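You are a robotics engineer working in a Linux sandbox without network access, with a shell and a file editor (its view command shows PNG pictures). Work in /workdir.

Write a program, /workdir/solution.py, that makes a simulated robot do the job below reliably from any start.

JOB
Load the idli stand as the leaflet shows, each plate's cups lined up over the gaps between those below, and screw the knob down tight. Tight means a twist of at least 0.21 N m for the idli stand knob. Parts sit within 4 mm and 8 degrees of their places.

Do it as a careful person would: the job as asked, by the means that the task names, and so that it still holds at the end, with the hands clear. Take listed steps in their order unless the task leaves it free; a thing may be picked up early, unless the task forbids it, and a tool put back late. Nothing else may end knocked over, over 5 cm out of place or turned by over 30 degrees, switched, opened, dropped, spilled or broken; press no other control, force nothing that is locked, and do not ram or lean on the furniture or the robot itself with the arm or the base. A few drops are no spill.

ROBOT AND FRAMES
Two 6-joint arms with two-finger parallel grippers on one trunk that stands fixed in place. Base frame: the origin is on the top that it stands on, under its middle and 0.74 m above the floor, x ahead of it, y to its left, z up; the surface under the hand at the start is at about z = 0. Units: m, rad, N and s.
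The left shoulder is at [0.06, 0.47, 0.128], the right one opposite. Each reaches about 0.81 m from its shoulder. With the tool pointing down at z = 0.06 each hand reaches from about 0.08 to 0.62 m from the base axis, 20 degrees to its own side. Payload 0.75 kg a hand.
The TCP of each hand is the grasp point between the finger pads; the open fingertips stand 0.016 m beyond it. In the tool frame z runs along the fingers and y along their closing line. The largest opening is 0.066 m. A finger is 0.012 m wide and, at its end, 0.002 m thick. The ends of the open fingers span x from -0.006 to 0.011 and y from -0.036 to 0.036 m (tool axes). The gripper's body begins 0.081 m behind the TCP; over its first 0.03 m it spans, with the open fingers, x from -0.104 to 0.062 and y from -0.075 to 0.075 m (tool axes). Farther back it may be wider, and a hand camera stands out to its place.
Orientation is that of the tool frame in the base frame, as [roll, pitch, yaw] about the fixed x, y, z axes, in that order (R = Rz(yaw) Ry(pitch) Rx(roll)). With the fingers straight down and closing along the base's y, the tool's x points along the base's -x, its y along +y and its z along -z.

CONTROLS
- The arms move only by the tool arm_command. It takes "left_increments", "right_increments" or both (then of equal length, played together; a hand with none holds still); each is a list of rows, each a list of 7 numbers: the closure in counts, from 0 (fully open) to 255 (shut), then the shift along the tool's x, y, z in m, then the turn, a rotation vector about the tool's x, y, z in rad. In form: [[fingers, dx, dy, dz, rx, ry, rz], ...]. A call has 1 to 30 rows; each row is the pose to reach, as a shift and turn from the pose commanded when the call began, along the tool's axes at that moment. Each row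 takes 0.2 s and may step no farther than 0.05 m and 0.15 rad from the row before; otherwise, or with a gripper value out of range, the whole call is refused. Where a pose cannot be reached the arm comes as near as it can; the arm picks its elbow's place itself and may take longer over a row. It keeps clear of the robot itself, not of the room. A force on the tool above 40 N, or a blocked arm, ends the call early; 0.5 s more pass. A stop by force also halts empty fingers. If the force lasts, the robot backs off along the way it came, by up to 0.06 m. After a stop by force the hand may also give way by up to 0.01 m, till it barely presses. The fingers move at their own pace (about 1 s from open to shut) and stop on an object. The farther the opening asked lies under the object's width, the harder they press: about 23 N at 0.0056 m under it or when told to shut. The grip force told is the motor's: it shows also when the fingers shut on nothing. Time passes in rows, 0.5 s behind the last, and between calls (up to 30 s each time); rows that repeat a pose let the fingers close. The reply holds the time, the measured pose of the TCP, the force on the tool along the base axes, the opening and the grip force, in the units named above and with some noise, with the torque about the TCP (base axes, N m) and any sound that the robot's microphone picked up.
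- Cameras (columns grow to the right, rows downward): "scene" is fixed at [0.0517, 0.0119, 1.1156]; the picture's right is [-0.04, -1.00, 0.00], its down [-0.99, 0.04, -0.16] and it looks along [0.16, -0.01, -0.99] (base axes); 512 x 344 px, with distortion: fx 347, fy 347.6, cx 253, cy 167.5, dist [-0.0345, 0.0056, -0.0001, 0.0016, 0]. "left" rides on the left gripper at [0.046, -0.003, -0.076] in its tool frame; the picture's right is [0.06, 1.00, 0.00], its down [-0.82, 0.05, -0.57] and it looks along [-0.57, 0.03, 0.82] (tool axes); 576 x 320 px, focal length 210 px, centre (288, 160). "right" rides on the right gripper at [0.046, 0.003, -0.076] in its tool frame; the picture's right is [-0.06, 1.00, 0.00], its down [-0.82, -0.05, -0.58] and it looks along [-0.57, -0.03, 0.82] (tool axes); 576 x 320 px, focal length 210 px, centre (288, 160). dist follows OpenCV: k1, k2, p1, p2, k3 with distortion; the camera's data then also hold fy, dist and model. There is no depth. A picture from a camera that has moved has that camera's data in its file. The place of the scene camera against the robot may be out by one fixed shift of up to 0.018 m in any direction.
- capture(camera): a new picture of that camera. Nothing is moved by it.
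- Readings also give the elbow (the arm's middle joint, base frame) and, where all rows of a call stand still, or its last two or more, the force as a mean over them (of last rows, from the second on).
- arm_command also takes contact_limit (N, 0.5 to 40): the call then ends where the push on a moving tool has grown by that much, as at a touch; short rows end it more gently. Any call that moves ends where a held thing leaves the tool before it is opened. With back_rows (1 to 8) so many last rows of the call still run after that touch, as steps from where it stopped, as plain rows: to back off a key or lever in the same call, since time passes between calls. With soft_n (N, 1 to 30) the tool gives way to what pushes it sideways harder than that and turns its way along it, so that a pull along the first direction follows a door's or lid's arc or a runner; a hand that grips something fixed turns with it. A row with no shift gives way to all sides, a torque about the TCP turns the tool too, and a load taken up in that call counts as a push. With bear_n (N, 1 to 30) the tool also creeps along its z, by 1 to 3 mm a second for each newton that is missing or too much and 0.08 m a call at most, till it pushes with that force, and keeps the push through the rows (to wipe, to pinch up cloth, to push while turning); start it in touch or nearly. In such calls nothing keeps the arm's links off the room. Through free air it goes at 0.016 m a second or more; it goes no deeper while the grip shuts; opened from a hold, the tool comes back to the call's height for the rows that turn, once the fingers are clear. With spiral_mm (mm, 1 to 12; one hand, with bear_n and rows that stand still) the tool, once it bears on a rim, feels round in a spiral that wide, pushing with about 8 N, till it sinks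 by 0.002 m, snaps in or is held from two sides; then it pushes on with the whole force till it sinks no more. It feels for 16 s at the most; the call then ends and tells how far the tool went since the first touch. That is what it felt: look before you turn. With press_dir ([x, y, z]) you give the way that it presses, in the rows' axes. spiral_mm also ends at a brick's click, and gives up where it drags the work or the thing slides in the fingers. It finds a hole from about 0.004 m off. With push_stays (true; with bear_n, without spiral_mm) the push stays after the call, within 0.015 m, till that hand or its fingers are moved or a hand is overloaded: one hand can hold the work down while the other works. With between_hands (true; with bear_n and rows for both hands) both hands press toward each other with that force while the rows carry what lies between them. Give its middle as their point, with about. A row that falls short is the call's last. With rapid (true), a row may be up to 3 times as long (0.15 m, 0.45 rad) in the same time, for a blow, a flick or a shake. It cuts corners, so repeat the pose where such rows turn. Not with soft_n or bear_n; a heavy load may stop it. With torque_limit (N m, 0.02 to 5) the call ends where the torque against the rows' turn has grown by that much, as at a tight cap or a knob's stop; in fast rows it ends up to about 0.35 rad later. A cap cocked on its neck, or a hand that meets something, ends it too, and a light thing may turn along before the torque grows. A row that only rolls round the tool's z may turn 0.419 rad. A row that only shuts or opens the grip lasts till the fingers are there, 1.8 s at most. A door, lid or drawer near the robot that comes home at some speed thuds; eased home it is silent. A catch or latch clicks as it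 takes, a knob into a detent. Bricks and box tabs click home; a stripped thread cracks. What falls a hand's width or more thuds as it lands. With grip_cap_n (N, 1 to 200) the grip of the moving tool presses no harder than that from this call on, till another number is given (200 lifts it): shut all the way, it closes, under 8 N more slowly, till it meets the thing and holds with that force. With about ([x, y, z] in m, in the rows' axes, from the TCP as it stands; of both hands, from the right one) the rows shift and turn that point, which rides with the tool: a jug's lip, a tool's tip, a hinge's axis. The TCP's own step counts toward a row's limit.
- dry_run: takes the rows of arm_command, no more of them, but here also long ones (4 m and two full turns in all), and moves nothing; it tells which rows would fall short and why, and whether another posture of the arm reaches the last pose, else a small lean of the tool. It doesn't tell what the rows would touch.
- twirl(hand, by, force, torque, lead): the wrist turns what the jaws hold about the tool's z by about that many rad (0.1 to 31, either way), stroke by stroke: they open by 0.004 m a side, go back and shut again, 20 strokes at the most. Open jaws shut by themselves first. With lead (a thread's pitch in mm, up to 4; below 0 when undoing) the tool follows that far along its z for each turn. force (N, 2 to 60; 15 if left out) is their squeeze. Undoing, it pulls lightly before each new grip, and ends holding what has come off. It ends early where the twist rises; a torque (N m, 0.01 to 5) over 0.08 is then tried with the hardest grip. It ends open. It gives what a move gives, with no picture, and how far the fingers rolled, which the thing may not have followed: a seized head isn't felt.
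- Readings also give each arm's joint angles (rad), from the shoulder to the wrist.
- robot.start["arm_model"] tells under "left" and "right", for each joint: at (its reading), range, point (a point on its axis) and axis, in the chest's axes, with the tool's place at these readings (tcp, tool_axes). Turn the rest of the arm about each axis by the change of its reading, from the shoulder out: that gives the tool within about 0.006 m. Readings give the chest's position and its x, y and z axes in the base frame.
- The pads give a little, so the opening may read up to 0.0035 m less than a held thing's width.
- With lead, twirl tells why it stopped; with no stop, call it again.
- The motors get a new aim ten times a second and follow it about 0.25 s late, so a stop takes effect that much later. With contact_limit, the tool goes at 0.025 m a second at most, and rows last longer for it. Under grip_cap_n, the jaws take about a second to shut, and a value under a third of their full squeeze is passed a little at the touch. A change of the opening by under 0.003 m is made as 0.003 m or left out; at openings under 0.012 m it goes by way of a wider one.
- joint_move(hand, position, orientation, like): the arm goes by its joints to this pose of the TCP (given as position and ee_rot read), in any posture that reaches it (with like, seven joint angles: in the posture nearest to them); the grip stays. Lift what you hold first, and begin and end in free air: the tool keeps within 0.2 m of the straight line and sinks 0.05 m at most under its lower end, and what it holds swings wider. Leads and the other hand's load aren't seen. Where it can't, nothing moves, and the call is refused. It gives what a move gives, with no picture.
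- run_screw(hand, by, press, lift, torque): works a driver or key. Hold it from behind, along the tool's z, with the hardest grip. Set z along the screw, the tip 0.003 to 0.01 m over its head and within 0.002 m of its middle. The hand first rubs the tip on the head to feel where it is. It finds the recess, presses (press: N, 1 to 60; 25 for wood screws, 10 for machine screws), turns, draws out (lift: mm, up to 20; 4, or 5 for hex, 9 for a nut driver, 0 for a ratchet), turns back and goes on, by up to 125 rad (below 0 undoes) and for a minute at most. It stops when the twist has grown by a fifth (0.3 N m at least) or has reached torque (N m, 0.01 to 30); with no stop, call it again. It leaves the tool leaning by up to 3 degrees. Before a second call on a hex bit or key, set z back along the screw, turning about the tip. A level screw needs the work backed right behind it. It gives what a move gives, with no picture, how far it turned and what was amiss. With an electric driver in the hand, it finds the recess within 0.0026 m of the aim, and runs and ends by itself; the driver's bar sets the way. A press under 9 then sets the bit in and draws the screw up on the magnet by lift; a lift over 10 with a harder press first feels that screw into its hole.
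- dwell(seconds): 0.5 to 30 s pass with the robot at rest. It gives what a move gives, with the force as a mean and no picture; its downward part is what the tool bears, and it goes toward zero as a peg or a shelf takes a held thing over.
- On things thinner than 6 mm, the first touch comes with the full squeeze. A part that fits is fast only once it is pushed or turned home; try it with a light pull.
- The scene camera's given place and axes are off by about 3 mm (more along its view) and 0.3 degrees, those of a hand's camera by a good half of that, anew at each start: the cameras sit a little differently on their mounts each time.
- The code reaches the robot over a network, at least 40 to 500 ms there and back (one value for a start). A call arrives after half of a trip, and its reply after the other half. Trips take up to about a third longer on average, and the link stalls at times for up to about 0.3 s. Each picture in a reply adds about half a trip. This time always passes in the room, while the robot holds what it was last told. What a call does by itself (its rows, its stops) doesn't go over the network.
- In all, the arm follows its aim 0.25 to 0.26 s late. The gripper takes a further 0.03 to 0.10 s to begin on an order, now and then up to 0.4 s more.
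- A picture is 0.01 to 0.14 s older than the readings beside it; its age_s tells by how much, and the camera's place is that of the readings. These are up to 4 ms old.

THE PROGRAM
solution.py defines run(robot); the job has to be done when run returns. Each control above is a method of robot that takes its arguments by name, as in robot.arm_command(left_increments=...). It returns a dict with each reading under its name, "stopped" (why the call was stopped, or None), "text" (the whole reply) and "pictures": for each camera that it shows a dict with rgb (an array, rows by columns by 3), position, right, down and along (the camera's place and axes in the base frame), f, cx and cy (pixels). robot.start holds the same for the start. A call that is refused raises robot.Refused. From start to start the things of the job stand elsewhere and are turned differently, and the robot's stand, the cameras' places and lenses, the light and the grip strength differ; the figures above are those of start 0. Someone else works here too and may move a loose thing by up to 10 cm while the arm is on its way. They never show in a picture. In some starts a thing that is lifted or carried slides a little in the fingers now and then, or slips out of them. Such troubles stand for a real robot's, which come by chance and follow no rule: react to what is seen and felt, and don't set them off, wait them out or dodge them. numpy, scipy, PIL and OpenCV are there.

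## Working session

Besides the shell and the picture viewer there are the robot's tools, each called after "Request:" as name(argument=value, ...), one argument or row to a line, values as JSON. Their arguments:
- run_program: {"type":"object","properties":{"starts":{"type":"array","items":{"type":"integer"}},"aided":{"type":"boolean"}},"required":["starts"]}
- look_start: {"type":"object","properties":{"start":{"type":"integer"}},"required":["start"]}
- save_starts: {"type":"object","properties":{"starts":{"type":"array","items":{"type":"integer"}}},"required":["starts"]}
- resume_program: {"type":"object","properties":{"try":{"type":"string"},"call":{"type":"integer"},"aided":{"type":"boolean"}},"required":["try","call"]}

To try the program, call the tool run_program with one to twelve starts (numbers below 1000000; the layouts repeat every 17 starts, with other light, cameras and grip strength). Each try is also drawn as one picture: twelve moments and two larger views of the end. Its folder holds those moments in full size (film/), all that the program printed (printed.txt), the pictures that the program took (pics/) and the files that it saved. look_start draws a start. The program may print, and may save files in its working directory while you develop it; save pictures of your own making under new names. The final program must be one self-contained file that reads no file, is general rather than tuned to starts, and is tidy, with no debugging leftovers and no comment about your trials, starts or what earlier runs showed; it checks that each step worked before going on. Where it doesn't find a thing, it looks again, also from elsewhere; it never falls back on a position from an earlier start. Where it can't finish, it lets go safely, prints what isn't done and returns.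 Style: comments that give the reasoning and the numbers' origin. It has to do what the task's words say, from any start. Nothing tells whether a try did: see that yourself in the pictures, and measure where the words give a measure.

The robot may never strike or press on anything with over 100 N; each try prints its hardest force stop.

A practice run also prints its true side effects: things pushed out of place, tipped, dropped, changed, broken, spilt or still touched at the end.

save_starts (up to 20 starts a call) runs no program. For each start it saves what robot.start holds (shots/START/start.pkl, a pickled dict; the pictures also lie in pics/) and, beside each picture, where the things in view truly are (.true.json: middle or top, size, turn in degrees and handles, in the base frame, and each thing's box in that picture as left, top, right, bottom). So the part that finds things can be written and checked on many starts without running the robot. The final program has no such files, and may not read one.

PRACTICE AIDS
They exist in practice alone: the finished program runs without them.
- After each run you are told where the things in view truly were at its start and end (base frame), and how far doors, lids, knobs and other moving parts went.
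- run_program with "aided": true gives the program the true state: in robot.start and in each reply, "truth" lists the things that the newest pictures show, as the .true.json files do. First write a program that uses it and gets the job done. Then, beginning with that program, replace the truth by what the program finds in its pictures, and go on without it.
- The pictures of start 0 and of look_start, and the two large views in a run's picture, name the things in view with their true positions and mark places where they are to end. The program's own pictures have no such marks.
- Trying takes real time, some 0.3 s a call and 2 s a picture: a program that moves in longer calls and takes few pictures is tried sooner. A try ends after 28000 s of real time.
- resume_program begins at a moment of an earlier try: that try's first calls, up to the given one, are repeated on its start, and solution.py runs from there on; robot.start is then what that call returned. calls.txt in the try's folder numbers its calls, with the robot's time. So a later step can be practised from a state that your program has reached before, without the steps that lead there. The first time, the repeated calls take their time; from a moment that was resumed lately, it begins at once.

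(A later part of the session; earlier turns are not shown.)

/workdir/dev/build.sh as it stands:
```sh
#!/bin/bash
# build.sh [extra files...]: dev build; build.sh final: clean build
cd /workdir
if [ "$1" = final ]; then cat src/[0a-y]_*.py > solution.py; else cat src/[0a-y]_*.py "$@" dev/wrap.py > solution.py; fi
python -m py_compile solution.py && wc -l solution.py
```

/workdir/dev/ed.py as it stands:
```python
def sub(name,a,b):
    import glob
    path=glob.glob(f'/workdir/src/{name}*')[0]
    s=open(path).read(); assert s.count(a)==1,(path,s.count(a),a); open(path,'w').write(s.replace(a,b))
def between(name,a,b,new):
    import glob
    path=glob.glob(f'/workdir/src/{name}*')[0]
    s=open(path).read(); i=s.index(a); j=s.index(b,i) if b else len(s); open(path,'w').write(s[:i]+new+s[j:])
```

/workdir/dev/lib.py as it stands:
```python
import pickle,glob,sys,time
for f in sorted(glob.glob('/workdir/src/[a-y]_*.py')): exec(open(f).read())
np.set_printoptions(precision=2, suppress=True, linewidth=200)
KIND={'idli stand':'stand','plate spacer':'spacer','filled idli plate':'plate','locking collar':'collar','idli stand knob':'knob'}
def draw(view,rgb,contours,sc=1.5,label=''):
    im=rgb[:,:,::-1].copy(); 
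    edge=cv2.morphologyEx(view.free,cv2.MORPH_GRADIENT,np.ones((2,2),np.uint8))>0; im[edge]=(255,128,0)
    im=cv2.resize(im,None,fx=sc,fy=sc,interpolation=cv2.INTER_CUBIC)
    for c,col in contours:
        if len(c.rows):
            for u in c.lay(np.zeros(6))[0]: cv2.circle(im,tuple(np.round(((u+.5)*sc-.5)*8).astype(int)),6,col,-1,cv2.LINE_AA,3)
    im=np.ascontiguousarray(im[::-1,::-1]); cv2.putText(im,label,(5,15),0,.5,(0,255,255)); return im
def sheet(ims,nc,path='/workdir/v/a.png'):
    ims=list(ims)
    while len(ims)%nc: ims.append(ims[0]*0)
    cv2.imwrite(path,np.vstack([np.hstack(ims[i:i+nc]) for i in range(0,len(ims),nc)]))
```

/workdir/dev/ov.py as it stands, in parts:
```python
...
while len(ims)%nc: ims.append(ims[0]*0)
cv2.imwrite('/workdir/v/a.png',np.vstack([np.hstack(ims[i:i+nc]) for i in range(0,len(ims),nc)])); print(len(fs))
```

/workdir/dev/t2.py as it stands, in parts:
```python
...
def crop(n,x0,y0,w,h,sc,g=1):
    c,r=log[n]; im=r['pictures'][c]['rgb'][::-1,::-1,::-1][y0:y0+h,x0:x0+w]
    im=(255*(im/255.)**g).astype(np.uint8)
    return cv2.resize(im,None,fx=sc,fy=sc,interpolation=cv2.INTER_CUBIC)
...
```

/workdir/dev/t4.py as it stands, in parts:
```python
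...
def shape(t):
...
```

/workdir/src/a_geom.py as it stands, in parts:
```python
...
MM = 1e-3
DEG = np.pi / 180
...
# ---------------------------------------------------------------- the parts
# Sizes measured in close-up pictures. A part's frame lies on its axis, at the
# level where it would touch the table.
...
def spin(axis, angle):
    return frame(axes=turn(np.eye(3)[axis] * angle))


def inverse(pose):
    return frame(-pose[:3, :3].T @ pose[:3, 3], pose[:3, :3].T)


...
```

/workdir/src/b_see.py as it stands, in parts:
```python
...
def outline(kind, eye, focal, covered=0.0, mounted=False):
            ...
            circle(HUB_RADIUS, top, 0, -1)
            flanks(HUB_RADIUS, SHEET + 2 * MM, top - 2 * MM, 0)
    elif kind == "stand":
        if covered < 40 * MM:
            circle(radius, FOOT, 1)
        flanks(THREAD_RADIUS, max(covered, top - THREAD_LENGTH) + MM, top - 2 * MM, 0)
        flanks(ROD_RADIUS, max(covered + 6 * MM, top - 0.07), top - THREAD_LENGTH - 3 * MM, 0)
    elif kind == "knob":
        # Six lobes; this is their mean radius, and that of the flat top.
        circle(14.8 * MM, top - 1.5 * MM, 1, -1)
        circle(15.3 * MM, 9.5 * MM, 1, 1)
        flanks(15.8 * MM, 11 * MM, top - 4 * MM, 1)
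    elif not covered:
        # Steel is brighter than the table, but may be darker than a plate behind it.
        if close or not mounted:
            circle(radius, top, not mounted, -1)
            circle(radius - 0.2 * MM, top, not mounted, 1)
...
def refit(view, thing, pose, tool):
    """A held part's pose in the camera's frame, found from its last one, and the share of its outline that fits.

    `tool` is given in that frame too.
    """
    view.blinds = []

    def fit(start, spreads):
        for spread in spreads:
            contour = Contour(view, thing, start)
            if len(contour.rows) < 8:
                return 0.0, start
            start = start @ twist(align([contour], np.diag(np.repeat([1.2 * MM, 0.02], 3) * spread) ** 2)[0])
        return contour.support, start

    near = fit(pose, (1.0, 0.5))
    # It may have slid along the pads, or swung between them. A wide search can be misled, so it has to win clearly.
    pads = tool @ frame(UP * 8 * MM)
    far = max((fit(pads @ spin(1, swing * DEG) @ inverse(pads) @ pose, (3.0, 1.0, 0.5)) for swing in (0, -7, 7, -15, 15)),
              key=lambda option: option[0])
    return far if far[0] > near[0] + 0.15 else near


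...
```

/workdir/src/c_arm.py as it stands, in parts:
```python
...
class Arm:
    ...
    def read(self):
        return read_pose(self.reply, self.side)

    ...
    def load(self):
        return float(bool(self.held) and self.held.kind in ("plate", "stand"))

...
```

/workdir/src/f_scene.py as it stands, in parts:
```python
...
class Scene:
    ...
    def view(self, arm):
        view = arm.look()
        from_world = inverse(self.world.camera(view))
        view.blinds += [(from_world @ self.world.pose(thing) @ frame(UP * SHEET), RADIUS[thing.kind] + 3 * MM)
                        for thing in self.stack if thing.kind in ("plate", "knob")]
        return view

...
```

```bash
cd /workdir && grep "STROKE\|MISHAP\|grip\|Error" runs/021_start5/trace.txt | cut -c1-200; grep "roll" runs/021_start5/trace.txt | tail -22 | cut -c1-240 | sed 's/| pl 0.049[^|]*| pl 0.081[^|]*//'
```

```text
[14 745]  grip knob d [ 0.93  0.84 -0.95] [-0.2  0.2  0. ] support 0.81 n 37 in tool [ 1.38 -0.6  23.49] axis [ 0. -0. -1.] w 30.1 tilt 0.7 <knob [0.092, 0.207] z0.034 y-8.0 t1>
[17 751]  grip knob d [-0.   -0.14 -0.65] [-0.01  0.05 -0.  ] support 0.70 n 37 in tool [ 1.3  -0.48 24.13] axis [ 0. -0. -1.] w 30.1 tilt 0.2 <knob [0.193, 0.126] z0.188 y14.0 t0>
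[21 755]  grip knob d [-2.45 -1.2  -0.8 ] [-3.9   5.88  0.03] support 0.76 n 37 in tool [-1.46 -0.66 24.86] axis [ 0.13 -0.01 -0.99] w 30.1 tilt 7.1 <knob [0.246, 0.03] z0.174 y14.0 t0>
[24 758]  grip knob d [ 0.1   0.02 -0.15] [-0.05  0.02  0.  ] support 0.73 n 37 in tool [-1.36 -0.63 25.01] axis [ 0.13 -0.01 -0.99] w 30.1 tilt 0.2 <knob [0.248, 0.031] z0.168 y14.0 t7>
[44 781] STROKE twist 0.076 knob [245.25  34.19 155.7 ] yaw -45.0
[68 814] STROKE twist 0.045 knob [245.53  34.17 155.02] yaw -45.5
[93 847] STROKE twist 0.061 knob [245.43  35.28 154.28] yaw -44.8
[115 878] STROKE twist 0.048 knob [245.61  35.15 153.38] yaw -44.9
[137 908] STROKE twist 0.049 knob [245.82  35.25 152.44] yaw -44.9
[162 941] STROKE twist 0.064 knob [245.55  35.47 151.55] yaw -44.9
[191 977] STROKE twist 0.065 knob [246.16  34.74 150.2 ] yaw -45.4
[215 1010] STROKE twist 0.056 knob [245.89  34.88 149.49] yaw -45.4
[245 1042] STROKE twist 0.292 knob [247.14  33.45 147.87] yaw -48.2
[203 994]  roll 0.40 None [246.6  35.6 172.9] [ 3.3 -4.7  5. ] T 0.09 w 0.0294 q5 1.119 aim -1.113 st [0.248, 0.032] y-93 | pl 0.017 y-1 | pl 0.113 y-136 | co 0.14 y123 | kn 0.15 y-22
[204 996]  roll 0.40 None [246.6  35.8 172.8] [-2.7  6.2 -0.3] T 0.06 w 0.0294 q5 0.714 aim -0.713 st [0.248, 0.032] y-93 | pl 0.017 y-1 | pl 0.113 y-136 | co 0.14 y123 | kn 0.15 y-46
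[205 997]  roll 0.40 None [246.8  35.7 172.6] [ 1.7 -2.6  3.2] T 0.04 w 0.0294 q5 0.314 aim -0.313 st [0.248, 0.032] y-93 | pl 0.017 y-1 | pl 0.113 y-136 | co 0.14 y123 | kn 0.15 y-69
[206 999]  roll 0.40 None [247.   35.8 172.6] [ 0.9 -3.2  2. ] T 0.06 w 0.0294 q5 -0.084 aim 0.087 st [0.248, 0.032] y-93 | pl 0.017 y-1 | pl 0.113 y-136 | co 0.14 y123 | kn 0.15 y-91
[207 1000]  roll 0.40 None [247.1  35.9 172.5] [ 0.1  3.3 -0.1] T 0.07 w 0.0294 q5 -0.478 aim 0.487 st [0.248, 0.032] y-93 | pl 0.017 y-1 | pl 0.113 y-136 | co 0.14 y123 | kn 0.149 y-114
[208 1002]  roll 0.40 None [247.3  35.9 172.4] [ 4.2 -9.3  7.4] T 0.06 w 0.0294 q5 -0.883 aim 0.887 st [0.248, 0.032] y-93 | pl 0.017 y-1 | pl 0.113 y-136 | co 0.14 y123 | kn 0.149 y-137
[209 1003]  roll 0.40 None [247.2  36.  172.2] [ 4.  -8.3  6.9] T 0.08 w 0.0294 q5 -1.286 aim 1.287 st [0.248, 0.032] y-93 | pl 0.017 y-1 | pl 0.113 y-136 | co 0.14 y123 | kn 0.149 y-160
[210 1004]  roll 0.40 None [247.3  35.9 172.1] [-2.3  7.8 -0.5] T 0.09 w 0.0294 q5 -1.682 aim 1.687 st [0.248, 0.032] y-93 | pl 0.017 y-1 | pl 0.113 y-136 | co 0.14 y123 | kn 0.149 y177
[211 1006]  roll 0.40 None [247.4  35.7 172.1] [ 5.5 -9.9  6.9] T 0.04 w 0.0294 q5 -2.084 aim 2.087 st [0.248, 0.032] y-93 | pl 0.017 y-1 | pl 0.113 y-136 | co 0.14 y123 | kn 0.149 y154
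[212 1007]  roll 0.31 None [247.3  35.6 172. ] [-2.   8.2  0. ] T 0.06 w 0.0294 q5 -2.393 aim 2.400 st [0.248, 0.032] y-93 | pl 0.017 y-1 | pl 0.113 y-136 | co 0.14 y123 | kn 0.149 y136
[217 1014]  roll -4.71 None [244.9  35.2 173.9] [ 3.3 -9.7  0. ] T -0.02 w 0.0502 q5 2.307 aim -2.312 st [0.248, 0.032] y-93 | pl 0.017 y-1 | pl 0.113 y-136 | co 0.14 y123 | kn 0.149 y136
[226 1025]  roll 0.40 None [245.7  34.6 174. ] [-1.4  5.7  0.1] T 0.05 w 0.0294 q5 1.915 aim -1.906 st [0.248, 0.032] y-93 | pl 0.017 y-1 | pl 0.113 y-136 | co 0.14 y123 | kn 0.149 y114
[227 1026]  roll 0.40 None [245.7  35.  173.9] [ 0.3 -0.2  0. ] T 0.03 w 0.0294 q5 1.513 aim -1.506 st [0.248, 0.032] y-93 | pl 0.017 y-1 | pl 0.113 y-136 | co 0.14 y123 | kn 0.149 y91
[228 1028]  roll 0.40 None [245.6  35.4 174. ] [-3.7 12.  -0.3] T 0.1 w 0.0294 q5 1.11 aim -1.106 st [0.248, 0.032] y-93 | pl 0.017 y-1 | pl 0.113 y-136 | co 0.14 y123 | kn 0.149 y67
[229 1029]  roll 0.40 None [246.4  35.4 173.8] [-4.  10.8  0. ] T 0.09 w 0.0294 q5 0.714 aim -0.706 st [0.249, 0.031] y-94 | pl 0.017 y-2 | pl 0.113 y-137 | co 0.14 y122 | kn 0.149 y45
[230 1031]  roll 0.40 None [246.8  35.6 173.8] [-0.7  5.7 -0.4] T 0.17 w 0.0294 q5 0.312 aim -0.306 st [0.249, 0.031] y-94 | pl 0.017 y-2 | pl 0.113 y-138 | co 0.14 y121 | kn 0.149 y22
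[231 1032]  roll 0.10 None [246.7  35.9 173.7] [-1.8  8.9  0. ] T 0.19 w 0.0294 q5 0.215 aim -0.206 st [0.249, 0.031] y-94 | pl 0.017 y-2 | pl 0.113 y-138 | co 0.14 y121 | kn 0.149 y16
[233 1033]  roll 0.10 None [246.8  36.  173.8] [-2.2  7.8  0.4] T 0.18 w 0.0294 q5 0.12 aim -0.106 st [0.249, 0.031] y-94 | pl 0.017 y-2 | pl 0.113 y-138 | co 0.14 y121 | kn 0.149 y11
[235 1035]  roll 0.10 None [246.9  36.  173.8] [-2.5  8.  -0.2] T 0.23 w 0.0294 q5 0.023 aim -0.006 st [0.249, 0.031] y-94 | pl 0.017 y-2 | pl 0.113 y-138 | co 0.14 y121 | kn 0.149 y5
[237 1036]  roll 0.10 None [247.   36.  173.8] [-3.7  7.1 -0.3] T 0.27 w 0.0294 q5 -0.08 aim 0.094 st [0.249, 0.031] y-94 | pl 0.017 y-2 | pl 0.113 y-138 | co 0.14 y121 | kn 0.149 y-1
[239 1038]  roll 0.10 None [247.1  36.1 173.8] [-0.9  3.3 -0.2] T 0.27 w 0.0294 q5 -0.175 aim 0.194 st [0.249, 0.031] y-95 | pl 0.017 y-2 | pl 0.113 y-138 | co 0.14 y121 | kn 0.149 y-6
[241 1040]  roll 0.10 None [247.5  36.2 173.9] [ 0.6 -2.4  2.7] T 0.39 w 0.0294 q5 -0.274 aim 0.294 st [0.249, 0.031] y-95 | pl 0.017 y-2 | pl 0.113 y-138 | co 0.14 y120 | kn 0.149 y-12
```

```bash
cd /workdir && cat > dev/crop.py <<'EOF'
import pickle,sys,glob,cv2,numpy as np
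# crop.py RUN x0 y0 x1 y1 scale n...   (raw picture coordinates; shown upside up)
R=pickle.load(open(glob.glob(f'/workdir/runs/{sys.argv[1]}*/rec.pkl')[0],'rb'))
x0,y0,x1,y1,sc=map(int,sys.argv[2:7]); ims=[]
for n in sys.argv[7:]:
    p=list(R[int(n)][2]['pictures'].values())[0]; im=cv2.imdecode(p['rgb'],1)[::-1,::-1,::-1][y0:y1,x0:x1]
    im=(255*(im/255.)**.7).astype(np.uint8)
    im=cv2.resize(im,None,fx=sc,fy=sc,interpolation=cv2.INTER_CUBIC); cv2.putText(im,n,(5,18),0,.6,(0,255,255),2); ims.append(im)
nc=max(1,1600//ims[0].shape[1]); nc=min(nc,len(ims))
while len(ims)%nc: ims.append(ims[0]*0)
cv2.imwrite('/workdir/v/a.png',np.vstack([np.hstack(ims[i:i+nc]) for i in range(0,len(ims),nc)]))
EOF
ls runs/021_start5/ov | head -12 | tr '\n' ' '; python dev/crop.py 021 225 100 355 260 3 3 7 14 17 21 24 44 47
```

```text
0003.jpg 0007.jpg 0014.jpg 0017.jpg 0018.jpg 0021.jpg 0024.jpg 0034.jpg 0039.jpg 0044.jpg 0047.jpg 0068.jpg 
```

View /workdir/v/a.png

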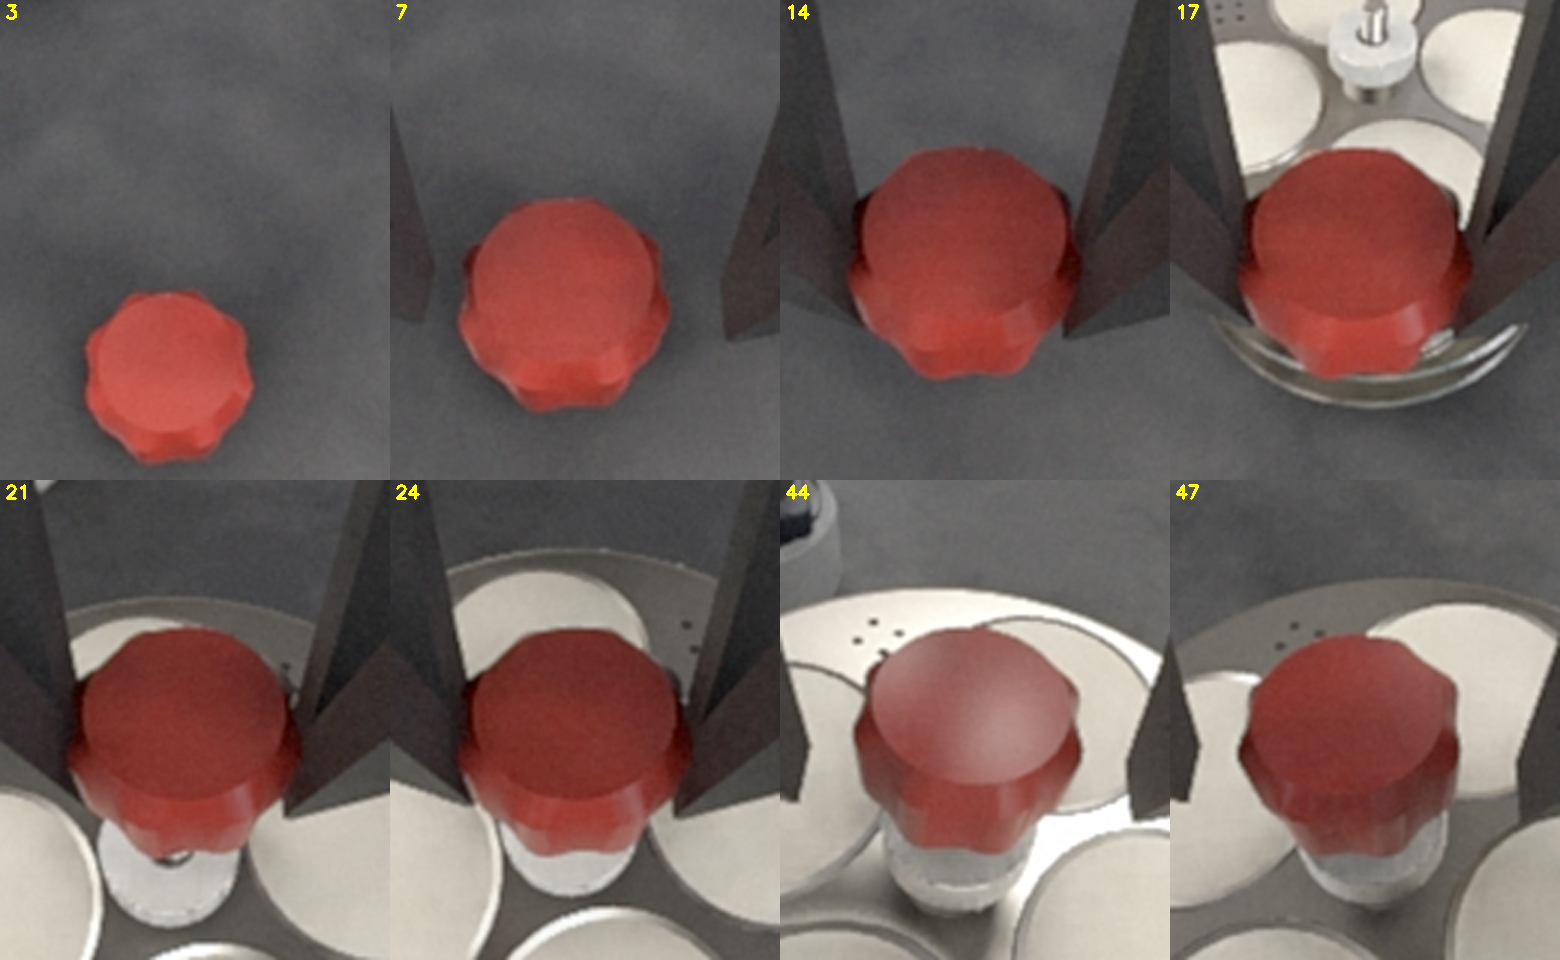

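```bash
cd /workdir && python - <<'EOF'
exec(open('dev/ed.py').read())
sub('b_','''    view.blinds = []

    def fit(start, spreads):''','''    view.blinds = []
    tilts = thing.kind != "knob"     # a knob's outline is much the same at any small tilt
    usual = np.repeat([1.2 * MM, 0.02 if tilts else 0.001], 3)

    def fit(start, spreads):''')
sub('b_','np.diag(np.repeat([1.2 * MM, 0.02], 3) * spread) ** 2','np.diag(usual * spread) ** 2')
sub('b_','''    far = max((fit(pads @ spin(1, swing * DEG) @ inverse(pads) @ pose, (3.0, 1.0, 0.5)) for swing in (0, -7, 7, -15, 15)),
              key=lambda option: option[0])
''','''    starts = [pads @ spin(1, swing * DEG) @ inverse(pads) @ pose for swing in ((0, -7, 7, -15, 15) if tilts else (0,))]
    far = max((fit(start, (3.0, 1.0, 0.5)) for start in starts), key=lambda option: option[0])
''')
sub('b_','# Six lobes;','# Eight lobes;')
EOF
sed -i 's/J.screw *=/J.screw_down=/' dev/plan.py; grep -n "screw" dev/plan.py | cut -c1-200; dev/build.sh
```

```text
26:    def screw(arm): J.tight=True
27:    J.take,J.shift_stand,J.set_down,J.seat,J.screw_down=take,shift,set_down,seat,screw
1573 solution.py
```

Request:
run_program(
  starts=[9,2,7,1],
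  aided=true,
)

```text
start 9: the program ran to its end; ended at 1564 s after 897 calls; force stops 0; side effects: none; picture: runs/022_start9/film.png
truly, at the start (base frame, m): idli stand middle [0.37, 0.023, 0.081], turned -165.0 degrees; filled idli plate middle [0.4, 0.225, 0.014], turned -82.0 degrees; plate spacer middle [0.193, 0.061, 0.009], turned 72.0 degrees; filled idli plate middle [0.34, -0.17, 0.014], turned 163.0 degrees; plate spacer middle [0.237, 0.11, 0.009], turned 142.0 degrees; filled idli plate middle [0.253, 0.405, 0.014], turned -64.0 degrees; plate spacer middle [0.194, -0.066, 0.009], turned 87.0 degrees; filled idli plate middle [0.366, -0.413, 0.014], turned 64.0 degrees; locking collar middle [0.241, 0.064, 0.005], turned 160.0 degrees; idli stand knob middle [0.192, 0.001, 0.013], turned -96.0 degrees; idli stand leaflet middle [0.609, 0.033, 0.133], turned -89.0 degrees
truly, at the end (base frame, m): idli stand middle [0.347, 0.077, 0.081], turned -165.0 degrees; filled idli plate middle [0.347, 0.077, 0.03], turned -1.0 degrees; filled idli plate middle [0.347, 0.077, 0.062], turned -136.0 degrees; filled idli plate middle [0.346, 0.077, 0.094], turned -2.0 degrees; filled idli plate middle [0.347, 0.077, 0.126], turned 43.0 degrees; locking collar middle [0.347, 0.078, 0.144], turned 138.0 degrees; idli stand knob middle [0.347, 0.077, 0.162], turned -51.0 degrees
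Trying again: the spacer is not where it was seen.
calls 897 t 1564.0 level 10 tight True

start 2: the program ran to its end; ended at 1391 s after 1003 calls; force stops 0; side effects: none; picture: runs/022_start2/film.png
truly, at the start (base frame, m): idli stand middle [0.31, -0.01, 0.081], turned -90.0 degrees; plate spacer middle [0.199, 0.023, 0.009], turned 95.0 degrees; filled idli plate middle [0.381, 0.185, 0.014], turned -105.0 degrees; plate spacer middle [0.265, -0.096, 0.009], turned 121.0 degrees; filled idli plate middle [0.37, -0.219, 0.014], turned -99.0 degrees; plate spacer middle [0.113, 0.024, 0.009], turned 18.0 degrees; filled idli plate middle [0.267, 0.433, 0.014], turned 161.0 degrees; plate spacer middle [0.208, -0.189, 0.009], turned 169.0 degrees; filled idli plate middle [0.292, -0.442, 0.014], turned 8.0 degrees; locking collar middle [0.221, 0.086, 0.005], turned 85.0 degrees; idli stand knob middle [0.174, -0.052, 0.013], turned -86.0 degrees; idli stand leaflet middle [0.609, -0.01, 0.133], turned -90.0 degrees
truly, at the end (base frame, m): idli stand middle [0.303, 0.034, 0.081], turned -97.0 degrees; filled idli plate middle [0.303, 0.035, 0.03], turned -9.0 degrees; filled idli plate middle [0.303, 0.035, 0.062], turned -144.0 degrees; filled idli plate middle [0.303, 0.035, 0.094], turned 171.0 degrees; filled idli plate middle [0.304, 0.035, 0.126], turned 126.0 degrees; locking collar middle [0.303, 0.035, 0.144], turned 120.0 degrees; idli stand knob middle [0.303, 0.034, 0.162], turned -135.0 degrees
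calls 1003 t 1391.3 level 10 tight True

start 7: the program ran to its end; ended at 1382 s after 834 calls; force stops 0; side effects: none; picture: runs/022_start7/film.png
truly, at the start (base frame, m): idli stand middle [0.323, -0.01, 0.081], turned -99.0 degrees; plate spacer middle [0.199, 0.067, 0.009], turned 143.0 degrees; filled idli plate middle [0.389, 0.173, 0.014], turned -84.0 degrees; plate spacer middle [0.081, -0.015, 0.009], turned 176.0 degrees; filled idli plate middle [0.4, -0.195, 0.014], turned -104.0 degrees; plate spacer middle [0.104, -0.063, 0.009], turned 119.0 degrees; filled idli plate middle [0.404, 0.402, 0.014], turned -171.0 degrees; plate spacer middle [0.234, -0.231, 0.009], turned 120.0 degrees; filled idli plate middle [0.341, -0.434, 0.014], turned 48.0 degrees; locking collar middle [0.453, -0.024, 0.005], turned -80.0 degrees; idli stand knob middle [0.157, -0.029, 0.013], turned -121.0 degrees; idli stand leaflet middle [0.615, -0.016, 0.133], turned -91.0 degrees
truly, at the end (base frame, m): idli stand middle [0.302, -0.033, 0.081], turned -103.0 degrees; filled idli plate middle [0.303, -0.034, 0.062], turned -48.0 degrees; filled idli plate middle [0.302, -0.034, 0.03], turned -92.0 degrees; filled idli plate middle [0.301, -0.033, 0.126], turned 132.0 degrees; filled idli plate middle [0.303, -0.033, 0.094], turned 177.0 degrees; locking collar middle [0.302, -0.034, 0.144], turned 6.0 degrees; idli stand knob middle [0.302, -0.033, 0.162], turned 118.0 degrees
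calls 834 t 1381.4 level 10 tight True

start 1: the program ran to its end; ended at 1702 s after 837 calls; force stops 0; side effects: none; picture: runs/022_start1/film.png
truly, at the start (base frame, m): idli stand middle [0.3, -0.008, 0.081], turned 86.0 degrees; plate spacer middle [0.083, 0.046, 0.009], turned 63.0 degrees; filled idli plate middle [0.4, 0.175, 0.014], turned -82.0 degrees; plate spacer middle [0.42, 0.051, 0.009], turned -44.0 degrees; filled idli plate middle [0.391, -0.19, 0.014], turned -95.0 degrees; plate spacer middle [0.184, 0.069, 0.009], turned 136.0 degrees; filled idli plate middle [0.329, 0.359, 0.014], turned -64.0 degrees; plate spacer middle [0.249, -0.183, 0.009], turned -116.0 degrees; filled idli plate middle [0.322, -0.392, 0.014], turned -92.0 degrees; locking collar middle [0.251, 0.168, 0.005], turned 126.0 degrees; idli stand knob middle [0.197, -0.009, 0.013], turned -118.0 degrees; idli stand leaflet middle [0.615, 0.086, 0.133], turned -91.0 degrees
truly, at the end (base frame, m): idli stand middle [0.304, -0.027, 0.081], turned 84.0 degrees; plate spacer middle [0.057, -0.007, 0.009], turned 2.0 degrees; filled idli plate middle [0.304, -0.026, 0.063], turned -45.0 degrees; filled idli plate middle [0.304, -0.026, 0.031], turned 180.0 degrees; filled idli plate middle [0.329, 0.359, 0.014], turned -64.0 degrees; filled idli plate middle [0.305, -0.027, 0.095], turned 0.0 degrees; locking collar middle [0.251, 0.168, 0.005], turned 126.0 degrees; idli stand knob middle [0.117, -0.086, 0.013], turned -31.0 degrees
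Trying again: the left arm stopped: stopped in row 7 (left hand): the held thing left the tool; the commanded pose is now the measured one.
Trying again: no spacer was found.
Trying again: no spacer was found.
Trying again: no spacer was found.
Trying again: no spacer was found.
Trying again: no spacer was found.
Trying again: no spacer was found.
Trying again: no spacer was found.
calls 837 t 1702.4 level 6 tight False
```

```bash
cd /workdir && cat > dev/sum.sh <<'EOF'
#!/bin/bash
# summary of runs with this prefix
for d in /workdir/runs/$1*; do echo "== $(basename $d)"; grep -h "MISHAP\|SHIFT_STAND\|SET_DOWN\|SURVEY\|REFUSED\|Error\|END\|TEXT" $d/trace.txt | cut -c1-${2:-150}; grep -h STROKE $d/trace.txt | awk '{printf "%s ", $5} END{print $0}'; done
EOF
chmod +x dev/sum.sh; dev/sum.sh 022; for s in 9 2 7; do grep -h "TRUTH" runs/022_start$s/trace.txt | sed 's/.*\[\([0-9]*\) [0-9]*\] TRUTH.*stand \(\[[^]]*\]\) 0.0 y\([0-9]*\).*/\1:\2\3/' | cut -c1-30 | tr '\n' ' '; echo; done
```

```text
== 022_start1
[2 2] SURVEY 0
[29 63] SHIFT_STAND 0 [305.61 -31.26   0.  ]
[65 119] SET_DOWN 0 [120. -90.   0.]
[428 648] TEXT arm_command ['stopped in row 7 (left hand): the held thing left the tool; the commanded pose is now the measured one']
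[429 649] MISHAP the left arm stopped: stopped in row 7 (left hand): the held thing left the tool; the commanded pose is now the measured one
[432 654] SURVEY 6
[488 798] MISHAP no spacer was found
[490 804] SURVEY 6
[546 947] MISHAP no spacer was found
[548 952] SURVEY 6
[604 1095] MISHAP no spacer was found
[606 1102] SURVEY 6
[662 1245] MISHAP no spacer was found
[664 1251] SURVEY 6
[720 1396] MISHAP no spacer was found
[722 1401] SURVEY 6
[778 1544] MISHAP no spacer was found
[780 1550] SURVEY 6
[836 1693] MISHAP no spacer was found
[837 1702] END real 846 cpu 104

== 022_start2
[2 2] SURVEY 0
[29 62] SHIFT_STAND 0 [311.43  24.41   0.  ]
[65 124] SET_DOWN 0 [150. 150.   0.]
[91 167] SET_DOWN 0 [120.  90.   0.]
[1003 1391] END real 1008 cpu 54
0.063 0.058 0.067 0.064 0.054 0.081 0.070 0.076 0.067 0.266 [1000 1382] STROKE twist 0.266 knob [304.25  33.87 149.31] yaw 125.6
== 022_start7
[2 2] SURVEY 0
[29 68] SHIFT_STAND 0 [305.65 -28.74   0.  ]
[65 132] SET_DOWN 0 [ 300. -270.    0.]
[93 186] SET_DOWN 0 [120.  30.   0.]
[834 1381] END real 954 cpu 49
0.047 0.040 0.058 0.046 0.056 0.054 0.060 0.048 0.163 0.414 [831 1372] STROKE twist 0.414 knob [305.69 -33.61 148.95] yaw -48.8
== 022_start9
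[2 2] SURVEY 0
[29 71] SHIFT_STAND 0 [354.35  59.07   0.  ]
[56 129] MISHAP the spacer is not where it was seen
[59 136] SURVEY 0
[151 318] SET_DOWN 1 [150.  60.   0.]
[897 1564] END real 1066 cpu 57
0.079 0.056 0.048 0.084 0.056 0.058 0.083 0.079 0.261 [894 1554] STROKE twist 0.261 knob [348.66  82.28 148.01] yaw 43.7
29:[0.37, 0.023]15 51:[0.353, 0.052]15 56:[0.353, 0.052]15 85:[0.353, 0.052]15 136:[0.352, 0.056]15 163:[0.352, 0.056]15 212:[0.352, 0.056]15 260:[0.351, 0.058]14 313:[0.352, 0.06]14 358:[0.353, 0.06]14 413:[0.353, 0.06]14 457:[0.352, 0.06]14 586:[0.352, 0.06]14 640:[0.352, 0.06]14 896:[0.347, 0.077]15 
29:[0.31, -0.01]0 50:[0.312, 0.025]0 77:[0.312, 0.025]0 105:[0.312, 0.025]0 154:[0.312, 0.025]0 204:[0.312, 0.025]0 300:[0.312, 0.025]0 407:[0.311, 0.025]0 498:[0.311, 0.025]0 551:[0.311, 0.026]0 640:[0.311, 0.026]0 693:[0.311, 0.026]0 745:[0.311, 0.026]0 1002:[0.303, 0.034]83 
29:[0.323, -0.01]81 51:[0.303, -0.029]79 77:[0.303, -0.029]79 106:[0.303, -0.029]79 156:[0.303, -0.03]79 205:[0.303, -0.03]79 252:[0.303, -0.03]79 304:[0.304, -0.031]79 348:[0.304, -0.031]79 396:[0.304, -0.031]79 438:[0.304, -0.031]79 534:[0.304, -0.031]79 575:[0.303, -0.031]79 833:[0.302, -0.033]77 
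```

```bash
cd /workdir && ls && wc -l src/*.py dev/*.py dev/*.sh && ls runs | tail -20
```

```text
__pycache__
dev
pics
runs
shots
solution.py
src
start0
v
   172 src/a_geom.py
   331 src/b_see.py
   197 src/c_arm.py
    78 src/d_find.py
   107 src/e_plan.py
   159 src/f_scene.py
   407 src/g_job.py
   105 dev/base0.py
    11 dev/crop.py
     8 dev/ed.py
    19 dev/fingers.py
    73 dev/fit0.py
    11 dev/jt.py
    20 dev/jt2.py
    19 dev/kp.py
    23 dev/kp2.py
    16 dev/lib.py
    24 dev/mast.py
    12 dev/mast2.py
    18 dev/mont.py
    10 dev/ov.py
    33 dev/plan.py
    12 dev/sheet.py
    12 dev/show.py
  1069 dev/sol_012.py
    14 dev/t1.py
    22 dev/t10.py
    15 dev/t11.py
    10 dev/t12.py
    11 dev/t13.py
    35 dev/t14.py
    10 dev/t2.py
    13 dev/t3.py
    27 dev/t4.py
    18 dev/t5.py
    25 dev/t6.py
    31 dev/t7.py
    34 dev/t8.py
    31 dev/t9.py
    10 dev/tq.py
     8 dev/tr.py
   122 dev/wrap.py
     7 dev/x1.py
     4 dev/x2.py
     5 dev/build.sh
     3 dev/sum.sh
  3401 total
009_start16
010_start16
011_start16
012_start16
013_start16
014_start16
015_start2
015_start5
015_start7
015_start9
016_start5
017_start5
018_start5
019_start5
020_start5
021_start5
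022_start1
022_start2
022_start7
022_start9
```

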